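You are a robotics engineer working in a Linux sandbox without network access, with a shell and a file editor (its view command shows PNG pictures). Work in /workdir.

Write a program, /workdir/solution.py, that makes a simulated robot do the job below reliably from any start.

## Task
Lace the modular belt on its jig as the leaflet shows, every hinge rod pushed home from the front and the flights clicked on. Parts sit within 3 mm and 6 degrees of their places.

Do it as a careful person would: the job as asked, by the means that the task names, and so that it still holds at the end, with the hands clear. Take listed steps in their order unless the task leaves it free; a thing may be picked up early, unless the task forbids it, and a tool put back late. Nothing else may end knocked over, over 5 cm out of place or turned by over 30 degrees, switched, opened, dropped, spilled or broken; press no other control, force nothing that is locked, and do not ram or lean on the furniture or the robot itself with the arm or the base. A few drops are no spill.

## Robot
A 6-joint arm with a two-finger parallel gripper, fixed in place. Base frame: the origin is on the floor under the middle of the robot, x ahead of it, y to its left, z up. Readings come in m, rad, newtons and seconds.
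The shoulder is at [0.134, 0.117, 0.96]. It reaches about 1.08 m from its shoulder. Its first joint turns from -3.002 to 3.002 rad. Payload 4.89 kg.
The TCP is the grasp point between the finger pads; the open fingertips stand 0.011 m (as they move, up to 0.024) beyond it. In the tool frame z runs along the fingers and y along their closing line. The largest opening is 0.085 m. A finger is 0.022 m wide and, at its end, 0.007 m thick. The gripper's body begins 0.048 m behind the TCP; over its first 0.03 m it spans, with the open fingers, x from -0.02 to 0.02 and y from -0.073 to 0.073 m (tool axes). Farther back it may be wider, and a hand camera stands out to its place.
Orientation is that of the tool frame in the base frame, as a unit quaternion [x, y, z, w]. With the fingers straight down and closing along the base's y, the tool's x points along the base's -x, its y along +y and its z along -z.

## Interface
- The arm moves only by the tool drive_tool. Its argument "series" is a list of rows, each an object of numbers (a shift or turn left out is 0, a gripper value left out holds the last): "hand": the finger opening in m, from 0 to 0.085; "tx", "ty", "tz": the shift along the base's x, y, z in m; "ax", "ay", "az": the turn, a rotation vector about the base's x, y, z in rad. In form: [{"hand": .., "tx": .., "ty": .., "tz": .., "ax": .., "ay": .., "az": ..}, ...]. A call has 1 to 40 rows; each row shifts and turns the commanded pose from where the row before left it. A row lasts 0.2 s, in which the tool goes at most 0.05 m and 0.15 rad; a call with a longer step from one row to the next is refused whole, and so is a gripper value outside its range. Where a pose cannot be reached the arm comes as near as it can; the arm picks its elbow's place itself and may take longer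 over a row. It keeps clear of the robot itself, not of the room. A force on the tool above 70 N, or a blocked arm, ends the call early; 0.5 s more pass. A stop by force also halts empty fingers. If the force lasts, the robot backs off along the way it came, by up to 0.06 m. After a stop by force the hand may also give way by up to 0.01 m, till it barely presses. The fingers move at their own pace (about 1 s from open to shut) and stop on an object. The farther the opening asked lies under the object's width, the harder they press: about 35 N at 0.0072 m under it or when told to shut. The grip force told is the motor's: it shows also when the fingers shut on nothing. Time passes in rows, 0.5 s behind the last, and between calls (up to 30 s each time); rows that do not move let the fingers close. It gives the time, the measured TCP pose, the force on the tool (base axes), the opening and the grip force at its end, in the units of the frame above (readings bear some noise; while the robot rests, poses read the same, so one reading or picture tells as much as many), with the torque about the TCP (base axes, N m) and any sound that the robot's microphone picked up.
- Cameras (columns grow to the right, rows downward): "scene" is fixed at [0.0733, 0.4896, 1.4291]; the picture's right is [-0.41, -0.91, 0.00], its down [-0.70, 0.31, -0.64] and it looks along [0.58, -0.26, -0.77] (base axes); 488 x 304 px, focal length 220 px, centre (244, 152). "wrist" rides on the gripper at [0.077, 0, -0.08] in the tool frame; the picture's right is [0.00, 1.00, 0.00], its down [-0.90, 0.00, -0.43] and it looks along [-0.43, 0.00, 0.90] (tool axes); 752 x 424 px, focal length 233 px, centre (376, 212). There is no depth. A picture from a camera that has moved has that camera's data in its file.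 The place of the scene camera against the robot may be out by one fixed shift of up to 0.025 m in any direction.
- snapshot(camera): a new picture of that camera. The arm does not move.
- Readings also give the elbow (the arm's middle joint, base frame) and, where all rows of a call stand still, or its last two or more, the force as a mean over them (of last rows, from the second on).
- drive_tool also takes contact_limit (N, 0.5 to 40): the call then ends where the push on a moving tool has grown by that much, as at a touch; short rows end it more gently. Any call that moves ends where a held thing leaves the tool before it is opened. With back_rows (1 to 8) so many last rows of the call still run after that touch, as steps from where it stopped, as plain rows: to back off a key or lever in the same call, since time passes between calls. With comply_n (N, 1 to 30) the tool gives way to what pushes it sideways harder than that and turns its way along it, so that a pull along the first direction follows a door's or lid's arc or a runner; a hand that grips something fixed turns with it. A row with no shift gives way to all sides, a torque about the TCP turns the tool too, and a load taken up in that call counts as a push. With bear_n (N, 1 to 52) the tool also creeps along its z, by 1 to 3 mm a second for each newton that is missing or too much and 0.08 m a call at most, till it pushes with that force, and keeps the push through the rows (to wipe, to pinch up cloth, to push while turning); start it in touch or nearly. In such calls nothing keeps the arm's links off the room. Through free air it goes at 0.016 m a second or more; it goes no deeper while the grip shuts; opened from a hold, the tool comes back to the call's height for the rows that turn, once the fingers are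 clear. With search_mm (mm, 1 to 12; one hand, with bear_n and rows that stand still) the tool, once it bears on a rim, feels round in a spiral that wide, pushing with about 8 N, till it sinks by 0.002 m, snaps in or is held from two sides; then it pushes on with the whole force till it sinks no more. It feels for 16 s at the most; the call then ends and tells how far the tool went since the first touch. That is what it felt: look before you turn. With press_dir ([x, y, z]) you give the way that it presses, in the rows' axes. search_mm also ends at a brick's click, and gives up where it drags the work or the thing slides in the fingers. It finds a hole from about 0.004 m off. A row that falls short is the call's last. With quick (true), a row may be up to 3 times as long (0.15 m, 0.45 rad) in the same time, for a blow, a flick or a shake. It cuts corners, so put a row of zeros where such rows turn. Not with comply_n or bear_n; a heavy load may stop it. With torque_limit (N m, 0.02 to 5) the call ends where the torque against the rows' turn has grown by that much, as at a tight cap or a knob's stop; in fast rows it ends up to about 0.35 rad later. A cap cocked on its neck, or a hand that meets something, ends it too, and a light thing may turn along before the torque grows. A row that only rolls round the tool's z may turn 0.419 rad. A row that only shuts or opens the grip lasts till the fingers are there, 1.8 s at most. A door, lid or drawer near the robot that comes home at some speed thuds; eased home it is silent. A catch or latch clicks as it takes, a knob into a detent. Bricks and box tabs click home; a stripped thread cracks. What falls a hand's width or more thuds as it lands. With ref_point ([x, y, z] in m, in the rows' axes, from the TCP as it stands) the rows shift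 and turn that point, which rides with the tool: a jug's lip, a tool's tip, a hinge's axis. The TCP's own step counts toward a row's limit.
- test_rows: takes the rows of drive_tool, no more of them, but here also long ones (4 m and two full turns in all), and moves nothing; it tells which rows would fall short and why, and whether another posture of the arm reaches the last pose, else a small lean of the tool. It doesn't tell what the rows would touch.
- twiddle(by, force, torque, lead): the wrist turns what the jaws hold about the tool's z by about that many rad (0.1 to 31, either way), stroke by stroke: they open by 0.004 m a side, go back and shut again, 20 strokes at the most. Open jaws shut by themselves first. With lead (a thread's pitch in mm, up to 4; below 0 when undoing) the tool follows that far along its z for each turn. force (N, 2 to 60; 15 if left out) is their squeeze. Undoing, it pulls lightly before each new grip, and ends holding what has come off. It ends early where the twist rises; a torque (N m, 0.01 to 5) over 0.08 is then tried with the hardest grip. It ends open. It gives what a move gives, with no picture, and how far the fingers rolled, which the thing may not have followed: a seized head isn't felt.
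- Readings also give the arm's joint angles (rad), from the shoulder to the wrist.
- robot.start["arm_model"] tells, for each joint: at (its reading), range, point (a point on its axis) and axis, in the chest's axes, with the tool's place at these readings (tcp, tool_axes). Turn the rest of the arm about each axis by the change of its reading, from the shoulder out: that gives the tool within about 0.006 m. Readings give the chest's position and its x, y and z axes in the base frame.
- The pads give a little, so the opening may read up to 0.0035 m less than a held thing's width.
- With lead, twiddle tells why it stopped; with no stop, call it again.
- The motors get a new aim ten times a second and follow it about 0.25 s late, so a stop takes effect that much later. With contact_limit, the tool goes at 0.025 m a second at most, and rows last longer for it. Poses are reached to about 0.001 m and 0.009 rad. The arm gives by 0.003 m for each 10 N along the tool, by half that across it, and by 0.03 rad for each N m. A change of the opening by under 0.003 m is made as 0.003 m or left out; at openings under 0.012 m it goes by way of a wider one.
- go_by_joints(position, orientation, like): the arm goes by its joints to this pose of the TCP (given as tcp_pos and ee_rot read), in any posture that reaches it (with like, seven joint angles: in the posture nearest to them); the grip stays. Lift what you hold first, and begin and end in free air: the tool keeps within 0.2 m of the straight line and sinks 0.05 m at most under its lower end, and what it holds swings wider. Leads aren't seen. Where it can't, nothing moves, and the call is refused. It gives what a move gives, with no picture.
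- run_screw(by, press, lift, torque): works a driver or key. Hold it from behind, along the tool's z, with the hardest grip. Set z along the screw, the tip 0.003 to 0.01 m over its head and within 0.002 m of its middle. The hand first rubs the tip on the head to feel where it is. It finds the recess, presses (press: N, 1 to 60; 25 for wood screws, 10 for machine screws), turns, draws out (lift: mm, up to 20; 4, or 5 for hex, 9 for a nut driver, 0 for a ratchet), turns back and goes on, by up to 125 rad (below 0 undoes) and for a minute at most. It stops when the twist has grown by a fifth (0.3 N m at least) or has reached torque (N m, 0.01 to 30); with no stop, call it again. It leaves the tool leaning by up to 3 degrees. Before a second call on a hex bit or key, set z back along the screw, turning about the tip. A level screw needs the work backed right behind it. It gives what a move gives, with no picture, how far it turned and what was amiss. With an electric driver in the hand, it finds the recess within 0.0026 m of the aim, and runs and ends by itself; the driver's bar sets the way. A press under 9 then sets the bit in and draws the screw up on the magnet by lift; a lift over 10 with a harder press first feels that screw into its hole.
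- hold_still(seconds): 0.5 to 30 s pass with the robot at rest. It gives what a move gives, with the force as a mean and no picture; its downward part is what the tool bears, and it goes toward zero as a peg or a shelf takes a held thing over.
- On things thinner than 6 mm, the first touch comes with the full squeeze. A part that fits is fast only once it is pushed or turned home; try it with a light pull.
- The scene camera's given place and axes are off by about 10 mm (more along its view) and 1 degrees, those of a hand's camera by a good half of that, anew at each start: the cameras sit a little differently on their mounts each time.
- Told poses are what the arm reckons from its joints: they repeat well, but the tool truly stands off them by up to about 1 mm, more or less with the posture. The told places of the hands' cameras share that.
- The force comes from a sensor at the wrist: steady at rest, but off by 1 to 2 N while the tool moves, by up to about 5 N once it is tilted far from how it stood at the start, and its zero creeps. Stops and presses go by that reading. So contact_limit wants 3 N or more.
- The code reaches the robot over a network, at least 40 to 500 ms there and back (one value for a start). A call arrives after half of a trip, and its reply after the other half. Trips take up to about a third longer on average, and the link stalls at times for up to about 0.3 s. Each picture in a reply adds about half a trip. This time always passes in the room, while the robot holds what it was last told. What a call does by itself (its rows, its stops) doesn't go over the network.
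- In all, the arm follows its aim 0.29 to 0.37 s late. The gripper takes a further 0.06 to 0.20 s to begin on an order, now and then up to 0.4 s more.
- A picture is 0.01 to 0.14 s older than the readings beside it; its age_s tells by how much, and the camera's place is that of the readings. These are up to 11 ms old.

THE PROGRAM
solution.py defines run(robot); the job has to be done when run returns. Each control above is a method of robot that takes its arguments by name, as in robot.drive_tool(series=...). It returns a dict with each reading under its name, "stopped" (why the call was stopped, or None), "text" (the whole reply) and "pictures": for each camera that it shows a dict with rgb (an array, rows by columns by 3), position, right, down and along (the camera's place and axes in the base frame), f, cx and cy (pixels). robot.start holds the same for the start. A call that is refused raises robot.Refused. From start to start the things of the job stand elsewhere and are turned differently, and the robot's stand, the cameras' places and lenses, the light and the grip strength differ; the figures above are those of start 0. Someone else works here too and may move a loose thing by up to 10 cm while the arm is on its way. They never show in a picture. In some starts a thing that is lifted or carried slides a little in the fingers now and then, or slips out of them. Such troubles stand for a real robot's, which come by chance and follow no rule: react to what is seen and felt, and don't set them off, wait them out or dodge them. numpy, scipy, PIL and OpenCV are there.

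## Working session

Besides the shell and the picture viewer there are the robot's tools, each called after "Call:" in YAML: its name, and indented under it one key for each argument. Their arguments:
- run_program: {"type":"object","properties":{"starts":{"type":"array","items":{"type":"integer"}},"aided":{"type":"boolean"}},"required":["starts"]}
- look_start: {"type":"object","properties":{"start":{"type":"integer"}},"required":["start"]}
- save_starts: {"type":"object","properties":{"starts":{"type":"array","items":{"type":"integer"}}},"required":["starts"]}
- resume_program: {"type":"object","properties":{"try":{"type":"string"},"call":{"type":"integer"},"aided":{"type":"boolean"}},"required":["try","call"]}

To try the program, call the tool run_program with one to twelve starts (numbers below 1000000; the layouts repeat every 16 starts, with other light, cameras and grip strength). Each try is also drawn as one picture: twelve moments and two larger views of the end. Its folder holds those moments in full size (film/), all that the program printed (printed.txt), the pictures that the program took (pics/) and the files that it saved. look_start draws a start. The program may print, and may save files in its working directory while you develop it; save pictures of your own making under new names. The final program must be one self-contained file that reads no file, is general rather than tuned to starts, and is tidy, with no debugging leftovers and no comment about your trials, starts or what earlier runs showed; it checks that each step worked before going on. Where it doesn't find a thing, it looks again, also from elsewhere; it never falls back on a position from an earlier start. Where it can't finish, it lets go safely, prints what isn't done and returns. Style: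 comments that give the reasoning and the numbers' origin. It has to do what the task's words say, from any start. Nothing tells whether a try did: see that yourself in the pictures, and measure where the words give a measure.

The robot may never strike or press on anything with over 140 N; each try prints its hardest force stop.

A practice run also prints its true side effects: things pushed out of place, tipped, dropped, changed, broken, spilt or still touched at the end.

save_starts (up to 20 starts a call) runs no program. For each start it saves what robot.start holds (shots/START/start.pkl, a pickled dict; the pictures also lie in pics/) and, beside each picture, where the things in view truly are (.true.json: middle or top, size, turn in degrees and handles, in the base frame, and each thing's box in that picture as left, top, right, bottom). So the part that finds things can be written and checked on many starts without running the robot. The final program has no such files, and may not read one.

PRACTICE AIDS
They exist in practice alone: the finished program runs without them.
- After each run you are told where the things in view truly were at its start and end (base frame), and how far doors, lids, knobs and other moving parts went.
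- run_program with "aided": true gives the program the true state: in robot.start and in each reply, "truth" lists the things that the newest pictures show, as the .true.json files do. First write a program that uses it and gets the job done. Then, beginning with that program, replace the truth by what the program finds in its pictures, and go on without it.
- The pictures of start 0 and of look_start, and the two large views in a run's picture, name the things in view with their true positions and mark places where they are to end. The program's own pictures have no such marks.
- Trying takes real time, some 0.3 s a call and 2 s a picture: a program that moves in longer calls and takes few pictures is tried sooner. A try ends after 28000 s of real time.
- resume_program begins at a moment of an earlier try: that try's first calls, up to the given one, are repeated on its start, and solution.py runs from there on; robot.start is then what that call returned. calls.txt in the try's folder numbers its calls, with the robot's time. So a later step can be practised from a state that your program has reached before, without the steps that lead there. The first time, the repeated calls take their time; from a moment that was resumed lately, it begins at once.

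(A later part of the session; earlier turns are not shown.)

```bash
cd /workdir && cat src/c_arm.py
```

```text
# ----------------------------------------------------------------------------------- arm

# The arm's build, read off its joint model: the first joint's axis at shoulder height, the
# two long links, and the wrist's three offsets.
SHOULDER = np.array([0.06, 0, 0.96])
UPPER_ARM, FOREARM, SIDESTEP, WRIST, HAND = 0.425, 0.392, 0.134, 0.1, 0.242
ROLL_LIMIT = 172 * DEG  # the last joint stops at 175 degrees
WIDE = 85 * MM
LENS = np.array([77, 0, -80]) * MM  # the wrist camera's place in the tool frame


def hand_down(position, heading, tilt=0):
    """The tool pointing down, its camera looking toward `heading` (degrees).

    A positive tilt swings the fingers forward and so brings the camera lower.
    """
    return pose(position) @ turn(z=heading) @ turn(y=180 - tilt)


def vantages(spot, distance, heading, slant):
    """Tool poses that show a spot from so many mm away, the best first.

    Best is to look toward `heading`, `slant` degrees off the vertical. The line of sight runs
    15 degrees off the tool's axis, through the part of the picture that the hand leaves free.
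    """
    sight = apply(turn(y=-15), UP)
    wanted = apply(turn(z=heading) @ turn(y=180 - slant), UP)
    choices = []
    for aside, tilt in itertools.product(range(-180, 180, 30), range(-60, 31, 15)):
        T = hand_down(spot, heading + aside, tilt) @ pose(-LENS - distance * MM * sight)
        miss = np.linalg.norm(T[:3, :3] @ sight - wanted) / DEG
        choices.append((miss + abs(tilt) / 4 + abs(aside) / 15, T))
    return [T for _, T in sorted(choices, key=lambda choice: choice[0])]


def raised(T, mm):
    return shift(z=mm) @ T


class Posture:
    """How the arm stands, elbow up, when its tool is at T."""

    def __init__(self, T):
        self.tool = T
        along = T[:3, 2]
        wrist = T[:3, 3] - HAND * along
        out = wrist - SHOULDER
        radius = max(np.hypot(*out[:2]), SIDESTEP)
        left = turn(z=bearing(out) - np.arcsin(SIDESTEP / radius) / DEG)[:3, 1]
        axis = unit(np.cross(along, left))
        self.unrolled = np.stack([-axis, np.cross(axis, along), along], 1)
        self.roll = np.arctan2(*(T[:3, 0] @ self.unrolled)[1::-1])
        self.joints = wrist - np.array([0 * axis, WRIST * axis, WRIST * axis + SIDESTEP * left])
        reach = self.joints[2] - SHOULDER
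        span = np.linalg.norm(reach)
        bend = np.clip((UPPER_ARM ** 2 + span ** 2 - FOREARM ** 2) / (2 * UPPER_ARM * span), -1, 1)
        lean = np.arccos(reach[2] / span) - np.arccos(bend)
        # What is left to the nearest limit, in mm or degrees. Stretched out, the elbow keeps
        # the 6 mm by which the joint model may err; leaning back by 0.2 rad, the upper arm may
        # meet the robot's body; a tool that points along `left` is a singularity.
        self.spare = min((radius - 0.3) / MM, (UPPER_ARM + FOREARM - span) / MM - 6,
                         (lean + 0.17) / DEG, (ROLL_LIMIT - abs(self.roll)) / DEG,
                         72 - np.arcsin(min(abs(along @ left), 1)) / DEG)
        self.possible = self.spare > 0

    def balls(self):
        """The wrist's housings and the forearm's end as (x, y, z, radius), drawn generously."""
        forearm = self.joints[2] + 0.1 * unit(SHOULDER - self.joints[2])
        cap = self.joints[0] - 0.02 * self.tool[:3, 2]
        return np.c_[np.vstack([self.joints, forearm, cap]), np.full(5, 0.065)]


@functools.cache
def hand_balls(opening):
    """The hand as (x, y, z, radius) in the tool frame.

    The fingers are points on their surface, since they must go within millimetres of things.
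    """
    gap, tip = opening / MM / 2, finger_length(opening)
    side = np.vstack([
        np.c_[grid(np.linspace(-11, 11, 6), (gap, gap + 7.5), tip - np.r_[0:40:6]), np.zeros(84)],
        np.c_[grid((-8, 0, 8), [gap + 13], tip - np.r_[5:40:10]), np.zeros(12)],
        np.array([[0, gap + 16, tip - 48, 18], [0, 55, -60, 24]]) * MM])
    body = [[0, 0, z, 42] for z in (-90, -115, -140, -165, -190)]
    # The camera and its bracket stand out on one side, the gripper's plug on the other.
    fittings = [[81, 0, -92, 24], [50, 0, -105, 24], [-38, 0, -92, 21], [-38, 0, -114, 21]]
    return np.vstack([side, side * [1, -1, 1, 1], np.array(body + fittings) * MM])


def part_balls(shape, T):
    """Points on the edges and faces of the box round a part, at radius zero."""
    points = np.array(list(itertools.product(*np.linspace(shape.low, shape.high, 4).T)))
    return np.c_[apply(T, points), np.zeros(len(points))]


class Obstacles:
    """A level floor and the boxes round the pieces of some solids, given as (shape, pose)."""

    def __init__(self, floor, solids):
        self.floor = floor
        boxes = [(inv(T), piece.min(0), piece.max(0)) for shape, T in solids
                 for piece in shape.pieces]
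        self.turns = np.array([back[:3, :3].T for back, _, _ in boxes]).reshape(-1, 3, 3)
        self.shifts = np.array([back[:3, 3] - (low + high) / 2
                                for back, low, high in boxes]).reshape(-1, 1, 3)
        self.halves = np.array([(high - low) / 2 for _, low, high in boxes]).reshape(-1, 1, 3)

    def gap(self, balls):
        """The least distance (mm) from these balls to any obstacle."""
        beyond = abs(balls[:, :3] @ self.turns + self.shifts) - self.halves
        distances = np.linalg.norm(np.maximum(beyond, 0), axis=2) + np.minimum(beyond.max(2), 0)
        return (np.vstack([distances, balls[:, 2] - self.floor]) - balls[:, 3]).min() / MM

    def room(self, T, balls, overreach=0):
        """The gap left by the wrist and by balls that ride on the tool at T, if T is in reach."""
        posture = Posture(T)
        if not posture.spare + overreach > 0:
            return -np.inf
        return self.gap(np.vstack([posture.balls(), np.c_[apply(T, balls[:, :3]), balls[:, 3]]]))


def glide(start, goal):
    """Poses from start to goal, the TCP going straight and the last joint turning evenly.

    The shortest turn of the tool will not do: it often leads through that joint's stop.
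    """
    first, last = Posture(start).roll, Posture(goal).roll
    off, _ = misfit(start, goal)
    count = 1 + int(max(np.linalg.norm(off) / 35, abs(last - first) / 0.12,
                        np.linalg.norm(goal[:3, 2] - start[:3, 2]) / 0.12))
    poses = []
    for share in np.arange(1, count) / count:
        T = start + share * (goal - start)
        T[:3, 2] = unit(T[:3, 2])
        T[:3, :3] = Posture(T).unrolled
        poses.append(T @ pose(turn=(0, 0, first + share * (last - first))))
    return poses + [goal]


def plan_route(start, goal, obstacles, balls, margin=12):
    """The lowest clear way from start to goal, as legs of poses, or None.

    A part that is carried low comes to no harm if it slips out. Where the direct way is
    barred, the route rises, and then also draws in toward the robot, away from the leaflet.
    """
    def via(T, height, inward):
        outward = unit((T[:3, 3] - SHOULDER) * [1, 1, 0])
        return pose((height - T[2, 3]) * UP - inward * MM * outward) @ T

    # The arm may stand a little nearer to things or to its limits than a route would take it.
    overreach = max(0, 0.5 - Posture(start).spare)
    leaving, arriving = obstacles.room(start, balls, overreach), obstacles.room(goal, balls)
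    if arriving < 0:
        return None
    needs = min(margin, leaving - 1), margin, min(margin, arriving - 1)
    detours = itertools.product((0, 15, 40, 70, 120, 190), (0, 60, 130, 220, -100))
    for rise, inward in sorted(detours, key=lambda detour: 2 * detour[0] + abs(detour[1])):
        height = max(start[2, 3], goal[2, 3]) + rise * MM
        corners = [start, via(start, height, inward), via(goal, height, inward), goal]
        legs = [glide(a, b) for a, b in zip(corners, corners[1:])]
        if all(obstacles.room(T, balls, overreach) >= need
               for leg, need in zip(legs, needs) for T in leg):
            return legs
    return None


def rows_between(start, goal, pace=45):
    """Rows of drive_tool for a straight move, each of at most `pace` mm and 0.14 rad."""
    step = np.r_[goal[:3, 3] - start[:3, 3], rotvec(goal @ inv(start))]
    count = 1 + int(max(np.linalg.norm(step[:3]) / MM / pace, np.linalg.norm(step[3:]) / 0.14))
    return [dict(zip(("tx", "ty", "tz", "ax", "ay", "az"), (step / count).tolist()))] * count


class Arm:
    """The robot's moves, each reckoned from its latest reading."""
    REST = [{"tz": 0.0}] * 2  # two still rows outlast the 0.37 s by which the arm lags

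    def __init__(self, robot):
        self.robot = robot
        self.reading = robot.start
        self.snaps = 0  # how often the microphone has heard something snap home
        self.holds = 0  # the width of the part in the fingers

    @property
    def pose(self):
        return pose(self.reading["tcp_pos"], Rotation.from_quat(self.reading["ee_rot"]).as_rotvec())

    @property
    def width(self):
        return self.reading["grip_width"]

    def drive(self, rows, **options):
        """Runs the rows; False if something stopped them."""
        for first in range(0, len(rows), 40):
            self.reading = self.robot.drive_tool(series=rows[first:first + 40], **options)
            self.snaps += any(word in str(self.reading.get("heard")) for word in ("snap", "click"))
            if "left the tool" in self.reading["text"] or self.width < self.holds - 3 * MM:
                self.holds = 0
                raise Trouble("a part slipped out of the fingers")
            if self.reading["stopped"]:
                return False
        return True

    def follow(self, legs):
        """Runs a route, halting at each corner so that the arm's lag does not cut it."""
        rows, here = [], self.pose
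        for leg in legs:
            if not within(here, leg[-1], 0.5, 0.5):
                for T in leg:
                    rows += rows_between(here, T)
                    here = T
                rows += self.REST
        if not self.drive(rows) or not within(here, self.pose, 8, 4):
            raise Trouble("the arm was held up on its way")

    def move(self, goal, tolerance=2.0):
        """Goes straight to the goal through free air, correcting till within so many mm.

        The joints' dead band is about half a millimetre, so finer aims are not always met.
        """
        for _ in range(3):
            if within(goal, self.pose, tolerance, 0.5):
                return
            if not self.drive(rows_between(self.pose, goal, 20) + self.REST):
                raise Trouble("the arm was held up on its way")

    def feel(self, goal, newtons, pace):
        """Goes straight toward the goal until something pushes back with so many newtons.

        The arm is left slack. Gives how far it ended short of the goal (mm).
        """
        way = unit(goal[:3, 3] - self.pose[:3, 3])
        stopped = not self.drive(rows_between(self.pose, goal, pace), contact_limit=newtons)
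        short = (goal[:3, 3] - self.pose[:3, 3]) @ way / MM
        if not stopped and short > 2:
            self.drive(rows_between(goal, self.pose) + self.REST)
        return short

    def search(self, way, newtons):
        """Feels round for a hole within 3 mm, pushes into it, and leaves the arm slack."""
        self.drive(self.REST, bear_n=newtons, search_mm=3, press_dir=way.tolist())
        # The arm gives by at least 0.15 mm for each newton.
        for _ in range(3):
            force = np.array(self.reading["force"])
            if np.linalg.norm(force) > 4:
                self.drive(rows_between(pose(), pose(0.15 * MM * force)) + self.REST)

    def grip(self, opening):
        """Sets the opening; the gripper makes no change of under 3 mm."""
        self.holds = 0
        if abs(opening - self.width) > 3 * MM:
            self.drive([{"hand": float(opening)}] + self.REST)
```

```bash
cd /workdir && cat src/d_cell.py
```

```text
# --------------------------------------------------------------------- knowing the bench

HEADROOM = 33  # mm; with a route's margin the hand passes over a standing flight it hasn't seen
SURE = 0.6     # the merit from which a sight counts; a clear one has 0.8 or more


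class Part:
    """A part's pose and how sure that is; `studied` if it was measured from several sides."""

    def __init__(self, shape, T, quality=1.0, studied=False):
        self.shape, self.pose, self.quality, self.studied = shape, T, quality, studied

    @property
    def middle(self):
        return apply(self.pose, self.shape.middle)

    @property
    def upright(self):
        """Within a few degrees of the way in which it goes into the belt."""
        return abs(self.pose[2, 1]) < 0.1 if self.shape is ROD else self.pose[2, 2] > 0.997


def first_found(results):
    return next((result for result in results if result is not None), None)


class Cell:
    """The arm, its camera, and what they have found out about the bench."""

    def __init__(self, robot):
        self.robot, self.arm = robot, Arm(robot)
        self.mount = np.eye(4)  # the wrist camera's true pose, from its told one
        self.jig = self.leaflet = None
        self.loose = []    # parts that lie about
        self.cradles = []  # poses of the rod rest's stretches
        self.belt = set()  # the entries of BELT that are in place
        self.ground = []   # points that are known to lie on the bench
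        self.shunned = []  # points near which nothing is to be put down
        self.studies = 0   # how often a part was sought from several sides
        self.held = None   # the part in the fingers, with its pose in the tool frame
        self.alarms = [0] * len(BELT)  # how often each entry has seemed amiss since it was set

    @property
    def level(self):
        """The height of the bench top."""
        return BENCH_GUESS if self.jig is None else self.jig[2, 3] - BED_HEIGHT * MM

    def place(self, index):
        return self.jig @ BELT[index][1]

    def bench_spot(self, x, y):
        """A point on the bench top, given in the jig's frame (mm)."""
        return apply(self.jig, np.array([x, y, -BED_HEIGHT]) * MM)

    def laid(self):
        """The belt so far, as (shape, pose)."""
        return [(BELT[index][0], self.place(index)) for index in self.belt]

    def fixtures(self):
        """The jig, the belt so far and the leaflet, as (shape, pose)."""
        solids = [] if self.jig is None else [(shape, self.jig) for shape in JIG]
        if self.leaflet is not None:
            solids += [(PLACARD, self.leaflet), (FOOT, self.leaflet @ inv(SHEET_LEAN))]
        return solids + self.laid()

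    def solids(self, without=None):
        """All that is known to be on the bench."""
        return (self.fixtures() + [(CRADLE, T) for T in self.cradles]
                + [(part.shape, part.pose) for part in self.loose if part is not without])

    def obstacles(self, without=None, headroom=0):
        return Obstacles(self.level + headroom * MM, self.solids(without))

    def route(self, goals):
        """The way to the first of these tool poses that the arm can get to, or None."""
        obstacles, balls = self.obstacles(headroom=HEADROOM), hand_balls(self.arm.width)
        if self.held:
            balls = np.vstack([balls, part_balls(self.held.shape, self.held.pose)])
        return first_found(plan_route(self.arm.pose, goal, obstacles, balls) for goal in goals)

    def travel(self, goal):
        """Takes the tool to a pose by a way that is clear of all that is known."""
        legs = self.route([goal])
        if legs is None:
            raise Trouble("there is no clear way for the arm")
        self.arm.follow(legs)

    def look(self, slack=3):
        """A new wrist picture, with the hand masked out and `slack` pixels round it."""
        view = View(self.robot.snapshot(camera="wrist")["pictures"]["wrist"], self.mount)
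        hand = [apply(self.arm.pose, piece) for piece in hand_pieces(self.arm.width)]
        view.blocked = grow(view.cover(hand), slack)
        return view

    def views(self, stations, slack=3):
        """Yields a picture from each station in reach; a station lists tool poses that will do."""
        for station in stations:
            legs = self.route(station)
            if legs:
                self.arm.follow(legs)
                yield self.look(slack)

    def station(self, x, y, z, heading=90, tilt=0):
        """A station in the jig's frame (mm and degrees); heading 90 looks to the back."""
        return [self.jig @ hand_down(np.array([x, y, z]) * MM, heading, tilt)]

    def survey(self):
        """Finds the jig and the leaflet, and calibrates the camera's mount."""
        self.arm.grip(WIDE)
        # Uncalibrated, the camera may see its own fingers 14 pixels from where they belong.
        self.jig = first_found(find_jig(view) for view in self.views(self.overviews(), 14))
        if self.jig is None:
            raise Trouble("the jig is nowhere to be seen")
        self.locate_leaflet(14)
        self.calibrate()
        self.locate_leaflet()
        self.ground = [*apply(self.jig, PLATE.corners),
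                       *apply(self.leaflet, grid((-212, 212), [0], [0]))]

    def overviews(self):
        """Stations from which to seek the jig: first toward the bench's wood, then all round.

        They keep to the robot's side of the bench, above the height of the leaflet.
        """
        scene = View(self.robot.start["pictures"]["scene"])
        wood = scene.on_level(np.argwhere(scene.pine)[:, ::-1], BENCH_GUESS) - SHOULDER
        wood = wood[np.hypot(*wood[:, :2].T) < 1.1]
        ahead = bearing(np.median(wood, 0)) if len(wood) else 0
        for tilt, aside in itertools.product((25, 10), (0, 25, -25, 60, -60, 100, -100)):
            spot = apply(turn(z=ahead + aside), [0.53, 0, 0.1]) + SHOULDER
            yield [hand_down(spot, ahead + aside, tilt)]

    def locate_leaflet(self, slack=3):
        """The leaflet is the one tall thing within the arm's reach."""
        stations = [self.station(x, -90, 220, tilt=35) for x in (0, -120, 120)]
        seen = first_found(find_leaflet(view, self.jig) for view in self.views(stations, slack))
        if seen is None and self.leaflet is None:
            raise Trouble("the leaflet is nowhere to be seen")
        self.leaflet = self.leaflet if seen is None else seen

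    def calibrate(self):
        """Fits the jig's pose and the camera's mount to close pictures from several sides.

        Turning the hand shows the mount's sideways errors, tilting it the one along the tool.
        """
        stations = [self.station(*station) for station in (
            (0, 0, 130, 90), (0, -10, 80, 90, 25), (-40, 0, 80, 180), (-20, 0, 80, 180, -25),
            (0, 20, 80, 90, -25), (20, 0, 80, 0, -25), (40, 0, 80, 0))]
        near = range(-21, 22, 3)
        combs = apply(self.jig, COMB_TOP) + grid(near, near, range(-15, 16, 5))
        yaws = bearing(self.jig[:, 0]) + np.arange(-3, 4)
        sights = [(view, spot_jig(view, combs, yaws)) for view in self.views(stations, 14)]
        sights = [(view, jig) for view, jig in sights if jig is not None]
        if len(sights) < 4:
            raise Trouble("the jig was seen from too few sides to calibrate the camera")
        # First the mount's shift alone: each sight of the jig is off by it, turned as the
        # camera was. That brings all outlines near enough their edges for one joint fit.
        slopes = np.vstack([np.c_[np.eye(3), -view.camera[:3, :3]] for view, _ in sights])
        offsets = np.concatenate([jig[:3, 3] - self.jig[:3, 3] for _, jig in sights])
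        moved = np.linalg.lstsq(np.vstack([slopes, 0.1 * np.eye(6)]), np.r_[offsets, np.zeros(6)],
                                rcond=None)[0]
        guess = pose(self.jig[:3, 3] + moved[:3]) @ turn(z=bearing(sights[0][1][:, 0]))
        for view, _ in sights:
            view.camera = view.camera @ pose(moved[3:])
        fit = Fit([layer for view, _ in sights for layer in jig_layers(view, guess)], guess, guess,
                  (10, 10, 10, 0.1, 0.1, 2), (6, 5, 4, 3, 2, 2, 1.5), (8, 8, 8, 1, 1, 1))
        if fit.support < 0.5:
            raise Trouble("the pictures of the jig do not agree")
        self.jig, self.mount = fit.pose, self.mount @ pose(moved[3:]) @ fit.mount

    def mask(self, view, solids, spare=2):
        """The pixels of the hand and of these solids, with some to spare."""
        pieces = [piece for shape, T in solids for piece in placed(shape, T)]
        return view.blocked | grow(view.cover(pieces), spare)

    def hidden(self, view):
        """The pixels in which one picture cannot tell a loose part; the plate is dark and low."""
        return self.mask(view, [(shape, T) for shape, T in self.fixtures() if shape is not PLATE]
                         + [(part.shape, part.pose) for part in self.loose if part.studied])

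    def missing(self, shape):
        """How many parts of this shape the belt still lacks."""
        return sum(BELT[index][0] is shape for index in range(len(BELT)) if index not in self.belt)

    def note_parts(self, view, shapes):
        """Adds the parts in this picture to the loose ones; the clearer sight of each counts."""
        def wanted(spot):
            # Farther off than 50 degrees from straight down, another station sees it better.
            off = spot - view.camera[:3, 3]
            return np.hypot(*off[:2]) < -1.2 * off[2] and np.linalg.norm(spot - SHOULDER) < 1.15

        hidden = self.hidden(view)
        for shape in shapes:
            for quality, T in find_parts(view, shape, self.level, hidden, wanted):
                part = Part(shape, T, quality)
                twins = [other for other in self.loose if other.shape is shape
                         and np.linalg.norm(other.middle - part.middle) < 22 * MM]
                if all(other.quality < quality for other in twins):
                    self.loose = [other for other in self.loose if other not in twins] + [part]

    def take_stock(self):
        """Looks the bench over, outward from the jig, until all missing parts have been seen."""
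        def best(shape):
            parts = [part for part in self.loose if part.shape is shape]
            return sorted(parts, key=lambda part: -part.quality)[:self.missing(shape)]

        shapes = [shape for shape in RESTS if self.missing(shape)]
        # One picture covers some 500 by 250 mm.
        spots = ((0, -40), (280, -60), (250, 150), (0, 150), (-270, 160), (-290, -40), (-480, 50),
                 (-450, 270), (-260, 350), (-130, 80), (130, 80), (300, 330), (480, 120),
                 (450, -130), (130, -160), (-140, -160))
        stations = (vantages(self.bench_spot(*spot), 250, bearing(self.jig[:, 1]), 15)
                    for spot in spots)
        for view in self.views(stations):
            self.note_parts(view, shapes)
            if all(sum(part.quality > SURE for part in best(shape)) == self.missing(shape)
                   for shape in shapes):
                break
        self.loose = [part for shape in shapes for part in best(shape)]
        self.ground += [part.middle for part in self.loose if part.quality > 0.7]
        cradles = [part.pose for part in self.loose if part.shape is ROD and not part.studied
                   and part.middle[2] > self.level + 12 * MM]
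        new = [T for T in cradles if not any(within(old, T, 8, 10) for old in self.cradles)]
        # Several rods that have all moved show that their rest has.
        if len(new) == len(cradles) > 1:
            self.cradles = cradles

    def inspect(self, part):
        """Measures a loose part afresh from where the hand is; it may have been moved."""
        view = self.look()
        hidden = self.hidden(view)
        fit = settle(view, part.shape, part.pose, hidden)
        sights = [(merit(view, part.shape, fit, hidden), fit.pose)]
        if sights[0][0] < 0.8:
            sights += find_parts(view, part.shape, self.level, hidden,
                                 lambda spot: np.hypot(*(spot - part.middle)[:2]) < 20 * MM)
        part.quality, T = max(sights, key=lambda sight: sight[0])
        if part.quality < SURE:
            raise Trouble(f"a {part.shape.name} is no longer where it was")
        part.pose = tell_faces([view], T) if part.shape in MODULES else T

    def sunk(self, points):
        """How far (mm) each set of points reaches into the bench or the jig's bed."""
        local = apply(inv(self.jig), points)
        in_bed = np.minimum(local - BED.low, BED.high - local).min(-1)
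        return np.maximum(in_bed, self.level - points[..., 2]).max(-1).clip(0) / MM

    def study(self, shape, spot):
        """Seeks a part within 90 mm of a spot from three sides; gives it, or None.

        A part that fell may lie any way up, on the jig or on other parts.
        """
        spot = np.r_[spot[:2], self.level + 20 * MM]
        # The leaflet has pictures of all the parts; bare steel passes for white.
        alike = [(other, T) for other, T in self.solids() if other.colour == shape.colour
                 or other in (PLACARD, FOOT) or (other is CRADLE and shape is STUDDED)]
        # Each study takes other sides than the last.
        self.studies += 1
        heading = bearing(spot - SHOULDER) + 40 * (self.studies % 3 - 1)
        stations = (vantages(spot, 170, heading + side, 30) for side in (0, 120, -120))
        sights = [(view, self.mask(view, alike, 1)) for view in self.views(stations)]
        near = range(-90, 91, 4)
        cloud = spot + grid(near, near, range(-16, 50, 4))
        places = [self.place(index) for index in range(len(BELT))
                  if BELT[index][0] is shape and index not in self.belt]
        hints = [T for T in places if np.linalg.norm(T[:3, 3] - spot) < 90 * MM][:2]
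        found = len(sights) > 1 and find_stray(sights, shape, cloud, self.sunk, hints)
        if not found or found[0] < 0.35:
            return None
        T = found[1]
        if shape in MODULES:
            T = tell_faces([view for view, _ in sights], T)
        if shape is ROD:
            # A rod looks the same however it is rolled; its x is taken to be level.
            across = unit(np.cross(T[:3, 1], UP + [1e-6, 0, 0]))
            T[:3, :3] = np.stack([across, T[:3, 1], np.cross(across, T[:3, 1])], 1)
        return Part(shape, T, studied=True)

    def restock(self):
        """After a trouble: studies the parts in doubt, then accounts for all the others."""
        def add(*parts):
            self.loose += [part for part in parts if part][:1]

        doubtful = [part for part in self.loose if part.quality < SURE]
        known = [part for part in self.loose if part not in doubtful]
        self.loose = list(known)
        for part in doubtful:
            add(self.study(part.shape, part.middle))
        self.locate_leaflet()
        self.loose = [part for part in self.loose if part.studied]
        self.take_stock()
        # One picture will not do for a part that turns up at a new spot.
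        for part in [part for part in self.loose if not part.studied]:
            if not any(old.shape is part.shape and look_alike(old.shape, old.pose, part.pose, 7)
                       for old in known):
                self.loose.remove(part)
                add(self.study(part.shape, part.middle), part.quality > 0.75 and part)
        hideouts = ([self.bench_spot(x, 0) for x in (0, -130, 130)]
                    + [T[:3, 3] for T in self.cradles[1::3]])
        for shape, spot in itertools.product(RESTS, hideouts):
            if sum(part.shape is shape for part in self.loose) < self.missing(shape):
                add(self.study(shape, spot))

    def seated(self, view, index):
        """How far a part of the belt lies from its place (mm), or None if it isn't seen there."""
        shape, place = BELT[index][0], self.place(index)
        over = [(BELT[other][0], self.place(other)) for other in self.belt
                if other != index and BELT[other][0] is not ROD and shape is not FLIGHT]
        hidden = self.mask(view, over + [(COMB, self.jig)], 1)
        spread, reaches = (1,) * 6, (3, 2, 1.5)
        if shape is ROD:
            # Only its head shows, and that can only move along the bore.
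            shape, spread, reaches = HEAD, (1, 4, 0.5, 0, 0, 0), (9, 6, 4, 2, 1.5)
        fit = Fit([(view, shape, hidden)], place, place, spread, reaches)
        # White on bright steel shows only about half of its outline.
        filled, _, _ = agreement(view, shape, fit.pose, hidden)
        return fit.moved[:3] if filled > 0.6 and fit.support > 0.42 else None

    def sticks_up(self, view, index):
        """Whether a module's colour shows in the air over its ends, as when it is tipped.

        Its neighbours hide too much of its outline for a fit to tell that.
        """
        air = apply(self.place(index), grid(range(-24, 25, 2), (-27, 27), (18, 20, 22)))
        colour = view.colour(BELT[index][0].colour) * (self.mask(view, self.solids()) == 0)
        return view.lookup(colour > 0.5, air, 0).sum() >= 9
```

```bash
cd /workdir && cat src/e_hands.py
```

```text
# ----------------------------------------------------------------------- handling parts

HOVER = 43      # mm over a grasp: the part is in full view, and once lifted it clears the rest
PLAY = 12 * MM  # by which the fingers open to set a part free
HOP = 4         # mm that a part may fall when it is set down; too little to bounce it over
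SNUG = 1.4      # mm that the fingers keep from other things; sight and arm err by about 1 mm
TOUCH = 5       # N that count as meeting something; the sensor errs by 2 N while the arm moves
PRESS = 35      # N for a rod or a flight; push fits go home under 30 N at the most
# One point for each mm2 of the faces that the pads can close on, along x and along y: a
# module's, then a flight's.
FACES = ((grid([0], range(-27, 28), (6, 7, 8)), grid(range(-11, 12), [0], range(1, 14))),
         (grid([0], range(-27, 28), range(1, 9)),
          hull(grid(range(-9, 10), [0], range(1, 9)), grid((-1, 0, 1), [0], range(9, 36)))))


class Grasp:
    """A way to take a part: the tool's pose, the way out, the opening before, the width held."""

    def __init__(self, tool, out, opening, width, cost):
        self.tool, self.hover = tool, pose(HOVER * MM * out) @ tool
        self.opening, self.width, self.cost = opening * MM, width * MM, cost


def pinch(tilt, lift, width, height):
    """The tool's pose over a thing `height` mm tall that stands on the origin, pads along y.

    The fingertips' lowest edge, when they are `width` mm apart, stays `lift` mm over the origin,
    and what the pads have beside the thing is centred on it.
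    """
    attitude = hand_down((0, 0, 0), 0, tilt)
    pad = apply(attitude, grid(range(-11, 12), [0], finger_length(width * MM) - np.arange(30)))
    lowest = pad[:, 2].min()
    x, y, _ = pad[pad[:, 2] < lowest + np.clip(height - lift, 0.1, 12) * MM].mean(0)
    return pose([-x, -y, lift * MM - lowest]) @ attitude


def holds(part, direct):
    """Where a part can be pinched: (its axis to close along, width, point, lifts, cost), in mm.

    The lifts are heights of the fingertips over the part's lowest point.
    """
    if part.shape is ROD:
        # For the belt, the pads' front edge stays 1.5 mm short of the head's face, so that the
        # head meets the belt first.
        if direct:
            return [(0, 11.2, (0, -12.5, 0), (-1.4, 2), 0)]
        return [(0, 11.2, (0, -6, 0), (-1.4, 2, 4.5), 0), (0, 5.6, (0, 22, 0), (-2.5, 0), 10)]
    # A lift of 8 clears the jig's plate. A standing flight is held by the upper half of its
    # foot, which keeps the fingertips off the rods' heads later.
    lifts = (4.5 if part.shape is FLIGHT and part.upright else 2.2, 8)
    ways = [(1, 56, 0)]
    if not direct:
        ways += [(0, 19.7 if part.shape is FLIGHT else 54, 10)]
    if part.upright:
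        return [(axis, width, (0, 0, 7), lifts, cost) for axis, width, cost in ways]
    # Held nearer its top, a part that is turned upright reaches the bench before the fingers.
    return [(axis, width, (0, 0, rise), lifts + (5, 11, 15, 24), cost + rise / 4)
            for axis, width, cost in ways for rise in (7, 12, 16, 20)]


def bite(part, axis, width, tool):
    """How much of a module's or flight's face the pads cover when they close along an axis (mm2).

    A round knuckle counts as 3 mm wide; pads that cover little of it ride up or fall in a gap.
    """
    x, _, z = apply(inv(tool) @ part.pose, FACES[part.shape is FLIGHT][axis]).T / MM
    return np.sum((abs(x) < 10) & (abs(z - finger_length(width * MM) + 19) < 18))


def grasps(part, direct):
    """Ways to take a part, the best first.

    The direct ones come from straight above and suit the belt. The others may lean, so as to
    reach farther or to turn the part over, or take it by other faces.
    """
    tilts = [0] if direct else (-70, -64, -50, -42, -34, -25, -13, 0, 13, 25, 34, 40)
    # A rod goes into the belt with the camera on its head's side.
    sides = [-1] if direct and part.shape is ROD else (1, -1)
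    found = []
    for axis, width, point, lifts, cost in holds(part, direct):
        line, spot = part.pose[:3, axis], apply(part.pose, np.array(point) * MM)
        if abs(line[2]) > 0.75:
            continue
        line = unit(line * [1, 1, abs(line[2]) > 0.05])  # less slope is the sight's scatter
        out = unit(UP - line * line[2])
        heights = (apply(part.pose, part.shape.corners) - spot) @ out / MM
        low, high = (-width / 2, width / 2) if part.shape is ROD else (min(heights), max(heights))
        frame = pose(spot + low * MM * out)
        for side, tilt, lift in itertools.product(sides, tilts, lifts):
            if lift < high - low - 4:
                frame[:3, :3] = np.stack([np.cross(side * line, out), side * line, out], 1)
                tool = frame @ pinch(tilt, lift, width, high - low)
                if part.shape is not ROD and bite(part, axis, width, tool) < 50:
                    continue
                # Upright, deep grasps with the fingers opened wide forgive the most.
                price = cost + abs(tilt) / 5 + 2 * lift + abs(Posture(tool).roll) / 10
                found += [Grasp(tool, out, width + play, width, price - play / 4)
                          for play in ((11, 6) if part.shape is ROD else (16, 7))]
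    return sorted(found, key=lambda grasp: grasp.cost)


def fits(obstacles, tool, hover, openings):
    """Whether the hand can come from the hover to this pose, and open and shut there."""
    return Posture(tool).possible and all(
        obstacles.room(T, hand_balls(opening)) > SNUG
        for T in (tool, hover, (tool + hover) / 2) for opening in openings)


def release(part, grasp, rest):
    """The tool's pose that sets a part down in this rest, and how far (mm) it has to fall.

    It falls where the hand would touch the bench first.
    """
    tool = rest @ inv(part.pose) @ grasp.tool
    lowest = min((apply(tool, hand[:, :3])[:, 2] - hand[:, 3]).min()
                 for hand in (hand_balls(grasp.width), hand_balls(grasp.width + PLAY))) / MM
    fall = max(0, SNUG + 0.1 - lowest)
    return raised(tool, fall), fall


class Hands(Cell):
    """Taking parts up and putting them down."""

    def usable_grasps(self, part, obstacles, direct):
        """The grasps for which the hand has room and reach, the best first."""
        return (grasp for grasp in grasps(part, direct)
                if fits(obstacles, grasp.tool, grasp.hover, (grasp.opening, grasp.width)))

    def direct_grasp(self, part, obstacles):
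        """A grasp with which the part can go straight to the belt, or None."""
        return first_found(self.usable_grasps(part, obstacles, True)) if part.upright else None

    def on_bench(self, spot):
        """Whether a spot lies among points that are known to be on the bench."""
        bounds = cv2.convexHull(np.float32(self.ground)[:, :2].copy())
        return cv2.pointPolygonTest(bounds, spot[:2].tolist(), False) > 0

    def free_spots(self, part):
        """Places on the bench with room for a part and the open fingers, the nearest first."""
        # The open fingers reach 49 mm from the middle, and a part may roll a little.
        others = Obstacles(0, self.solids(without=part) + [(WORKROOM, self.jig)])
        spots = [self.bench_spot(x, y) for x in range(-440, 441, 40) for y in range(-140, 221, 40)]
        spots = [spot for spot in spots if self.on_bench(spot)
                 and others.gap(np.r_[spot, 58 * MM][None]) > 0
                 and all(np.linalg.norm(spot - point) > 0.15 for point in self.shunned)
                 and Posture(hand_down(spot + 0.15 * UP, bearing(spot))).possible]
        return sorted(spots, key=lambda spot: np.linalg.norm(spot - part.middle))

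    def can_go_on(self, part, obstacles):
        """Whether a part that lies so can go to the belt, or else be righted in one move."""
        if part.upright:
            return self.direct_grasp(part, obstacles) is not None
        rests = [rest for rest in RESTS[part.shape] if comes_to_lie(part.shape, rest)[2, 2] > 0.99]
        return any(min(release(part, grasp, rest)[1] for rest in rests) < HOP
                   and fits(obstacles, grasp.tool, grasp.hover, (grasp.opening, grasp.width))
                   for grasp in grasps(part, False))

    def plan_landing(self, part, choices, most, picky=True):
        """Where to set a part down, taken with one of these grasps and falling `most` mm at most.

        Gives (grasp, the tool's pose, the part as it will lie), or None.
        """
        obstacles = self.obstacles(without=part)
        useful = functools.cache(lambda end: not picky or self.can_go_on(end, obstacles))
        yaws = bearing(self.jig[:, 0]) + np.array([0, 30, -30, 60, -60, 90])
        frames = [pose(spot) @ turn(z=yaw + back) for spot, yaw, back
                  in itertools.product(self.free_spots(part)[:12], yaws, (0, 180))]
        for rest in RESTS[part.shape][:1 if part.upright else None]:
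            ends = [Part(part.shape, frame @ comes_to_lie(part.shape, rest)) for frame in frames]
            for grasp in choices:
                tool, fall = release(part, grasp, rest)
                for frame, end in zip(frames, ends) if fall < most else ():
                    if fits(obstacles, frame @ tool, raised(frame @ tool, HOVER),
                            [grasp.width + PLAY]) and useful(end):
                        return grasp, frame @ tool, end
        return None

    def plan_grasp(self, part):
        """How to take a part (None if it can't be), and whether it can go straight to the belt.

        One that lies too far off, hemmed in or on its side is first set down somewhere better.
        """
        obstacles = self.obstacles(without=part)
        grasp = self.direct_grasp(part, obstacles)
        if grasp:
            return grasp, True
        usable = list(self.usable_grasps(part, obstacles, False))
        landing = first_found(self.plan_landing(part, usable, most) for most in (HOP, 2 * HOP))
        return landing and landing[0], False

    def plan_drag(self, part):
        """The tool's pose with shut fingertips on a part and a clear way to draw it, or None."""
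        obstacles, balls = self.obstacles(without=part), hand_balls(0)
        beside = Obstacles(0, self.solids(without=part))
        body = part_balls(part.shape, part.pose)
        top = np.r_[part.middle[:2], apply(part.pose, part.shape.pieces[0])[:, 2].max()]
        outward = bearing(top - SHOULDER)
        for length, veer in itertools.product((90, 50), (0, 25, -25, 50, -50, 90, -90, 135, -135)):
            way = apply(turn(z=outward + veer), [-length * MM, 0, 0])
            steps = np.linspace(0, 1, 7)[:, None] * way
            gaps = [beside.gap(body + np.r_[step, 0]) for step in steps]
            if min(gaps) < min(gaps[0], 4) - 0.5 or gaps[-1] < 20 or not self.on_bench(top + way):
                continue
            for tilt, aside in itertools.product((0, 15, 25, 34, 42, 50), (0, 20, -20, 45, -45)):
                tool = pose(top) @ turn(z=outward + aside) @ pinch(tilt, 0, 0, 0)
                if fits(obstacles, tool, raised(tool, HOVER), [0]) and all(
                        obstacles.room(pose(step) @ tool, balls) > SNUG for step in steps):
                    return tool, way
        return None

    def drag(self, part):
        """Slides a part along under the fingertips, which hold better than the bench does."""
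        if not part.studied:
            self.travel(raised(self.plan_drag(part)[0], HOVER))
            self.inspect(part)
        plan = self.plan_drag(part)
        if plan:
            tool, way = plan
            self.travel(raised(tool, HOVER))
            self.arm.grip(0)
            self.arm.feel(raised(tool, -15), TOUCH, 2)
            self.arm.drive(rows_between(pose(), pose(way), 5), bear_n=8, press_dir=(-UP).tolist())
            self.arm.move(raised(self.arm.pose, HOVER))
            self.arm.grip(WIDE)
            part.pose, part.studied = pose(way) @ part.pose, False
            self.inspect(part)

    def pick(self, part):
        """Takes a part up; True if it is held so that it can go straight to the belt."""
        for looks in range(3):
            grasp, direct = self.plan_grasp(part)
            if grasp is None:
                part.quality = 0
                raise Trouble(f"there is no room to take a {part.shape.name}")
            if looks and within(grasp.hover, self.arm.pose, 10, 10):
                break
            self.travel(grasp.hover)
            self.arm.grip(grasp.opening)
            if part.studied or looks == 2:
                break
            self.inspect(part)
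        part.quality = 0  # should the grasp fail, the part is not as it seemed
        self.arm.grip(grasp.opening)
        self.arm.move(grasp.hover, 1.2)
        if self.arm.feel(grasp.tool, TOUCH, 4) > 2.5:
            self.arm.move(grasp.hover)
            raise Trouble(f"the fingers met something on their way to a {part.shape.name}")
        self.arm.move(grasp.tool, 1.2)
        # Asked for 7.2 mm under the width, the jaws press their hardest. Were they told to
        # shut, they would swing down onto a part that slipped out.
        self.arm.grip(max(0, grasp.width - 9 * MM))
        if abs(self.arm.width - grasp.width) > 3 * MM:
            self.let_go(grasp.opening)
            raise Trouble(f"the fingers did not close on the {part.shape.name} as they should")
        self.arm.holds = self.arm.width
        # The pads centre the part and square it up, but along them it stays where it lay.
        x, _, z = misfit(self.arm.pose, grasp.tool)[0]
        self.held = Part(part.shape, shift(x, 0, z) @ inv(grasp.tool) @ part.pose)
        self.loose.remove(part)
        aside = self.sidestep(part, (grasp.hover - grasp.tool)[:3, 3])
        self.arm.move(aside @ self.arm.pose)
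        self.arm.move(aside @ grasp.hover)
        return direct

    def sidestep(self, part, lift):
        """The shift that draws a part from under the belt's edge, or a rod out of its hinge.

        Lifted where it lies, it would tip a module up.
        """
        across = misfit(self.jig, pose(part.middle))[0][1]
        if not part.studied or (part.shape is not ROD and abs(across) < 28):
            return pose()
        belt = Obstacles(0, [(BOUNDS, T) for shape, T in self.solids(part) if shape in MODULES])
        corners = apply(part.pose, part.shape.corners)
        swept = np.vstack([corners + share * lift for share in np.linspace(0.2, 1, 9)])
        for mm in range(0, 65, 8):
            step = np.sign(across) * mm * MM * self.jig[:3, 1]
            if belt.gap(np.c_[swept + step, np.zeros(len(swept))]) > 3:
                return pose(step)
        return pose()

    def check_held(self):
        """Looks whether the part still sits in the fingers as it was taken, or has merely sunk.

        One picture tells the part's pitch between the pads only to some 3 degrees, which is
        worse than the grasp does; so a free fit counts only where it is clearly the better.
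        """
        view, tool, shape = self.look(), self.arm.pose, self.held.shape
        # The camera looks along the gap between the fingers, so they hide nothing of it.
        layers = [(view, shape, np.zeros_like(view.blocked))]
        guess, pads = tool @ self.held.pose, tool @ shift(z=15)
        steady = max((Fit(layers, guess, pads, (0.2, 0.2, 1.5, 0.1, 0.1, 0.3), (4, 3, 2, 1.5),
                          start=(0, 0, z, 0, 0, 0)) for z in (0, 6)), key=lambda fit: fit.count)
        slides = [(x, 0, z, 0, pitch, 0) for x, z, pitch in (
            (0, 0, 0), (5, 0, 0), (-5, 0, 0), (0, 6, 0), (0, 2, 12), (0, 2, -12))]
        slid = max((Fit(layers, guess, pads, (2, 0.3, 6, 0.3, 12, 0.5), start=slide)
                    for slide in slides), key=lambda fit: fit.count)
        if slid.count < 1.25 * steady.count + 10 and steady.support > 0.35:
            self.held.pose = inv(tool) @ steady.pose
            return
        if slid.support > 0.35:
            self.held.pose = inv(tool) @ slid.pose
        raise Trouble(f"a {shape.name} has slid in the fingers")

    def let_go(self, opening):
        """Opens the fingers no wider than need be, and lifts them clear."""
        self.arm.grip(opening)
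        self.held = None
        self.arm.move(raised(self.arm.pose, HOVER))

    def put_down(self):
        """Sets the held part down on a free spot, upright if the arm can manage that."""
        part = Part(self.held.shape, self.arm.pose @ self.held.pose)
        hold = Grasp(self.arm.pose, UP, 0, self.arm.width / MM, 0)
        landing = first_found(self.plan_landing(part, [hold], 3 * HOP, picky)
                              for picky in (True, False))
        if landing is None:
            raise Trouble(f"there is no room to put a {part.shape.name} down")
        _, tool, end = landing
        self.travel(raised(tool, HOVER + 3))
        # A part that has sunk in the fingers touches early, but not by more than its height.
        if self.arm.feel(raised(tool, -1), TOUCH, 2) > 15:
            self.shunned.append(end.middle)
            raise Trouble("something lies on the spot that was free")
        self.let_go(hold.width + PLAY)
        self.loose.append(end)

    def make_room(self, part):
        """Helps a part that no grasp gets at: drags it out, or else takes its neighbour away."""
        if self.plan_drag(part):
            return self.drag(part)
        gaps = {other: np.linalg.norm(other.middle - part.middle) for other in self.loose
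                if other is not part}
        neighbour = first_found(other for other in sorted(gaps, key=gaps.get)
                                if gaps[other] < 0.16 and self.plan_grasp(other)[0])
        if neighbour is None:
            part.quality = 0
            raise Trouble(f"a {part.shape.name} lies where the fingers cannot get at it")
        self.shunned.append(part.middle)
        self.pick(neighbour)
        self.put_down()

    def move_away(self, part):
        """Takes a part that is in the way to a free spot."""
        if self.plan_grasp(part)[0] is None:
            self.make_room(part)
        self.pick(part)
        self.put_down()

    def free_hand(self):
        """Leaves the hand empty, open and up; a part that it lost is noted as in doubt."""
        if self.held and not self.arm.holds:
            self.loose.append(Part(self.held.shape, self.arm.pose @ self.held.pose, 0))
            self.held = None
        if self.arm.pose[2, 3] < self.level + 0.11:
            self.arm.move(raised(self.arm.pose, 20 if self.held else HOVER))
        if self.held:
            self.put_down()
        self.arm.grip(WIDE)
```

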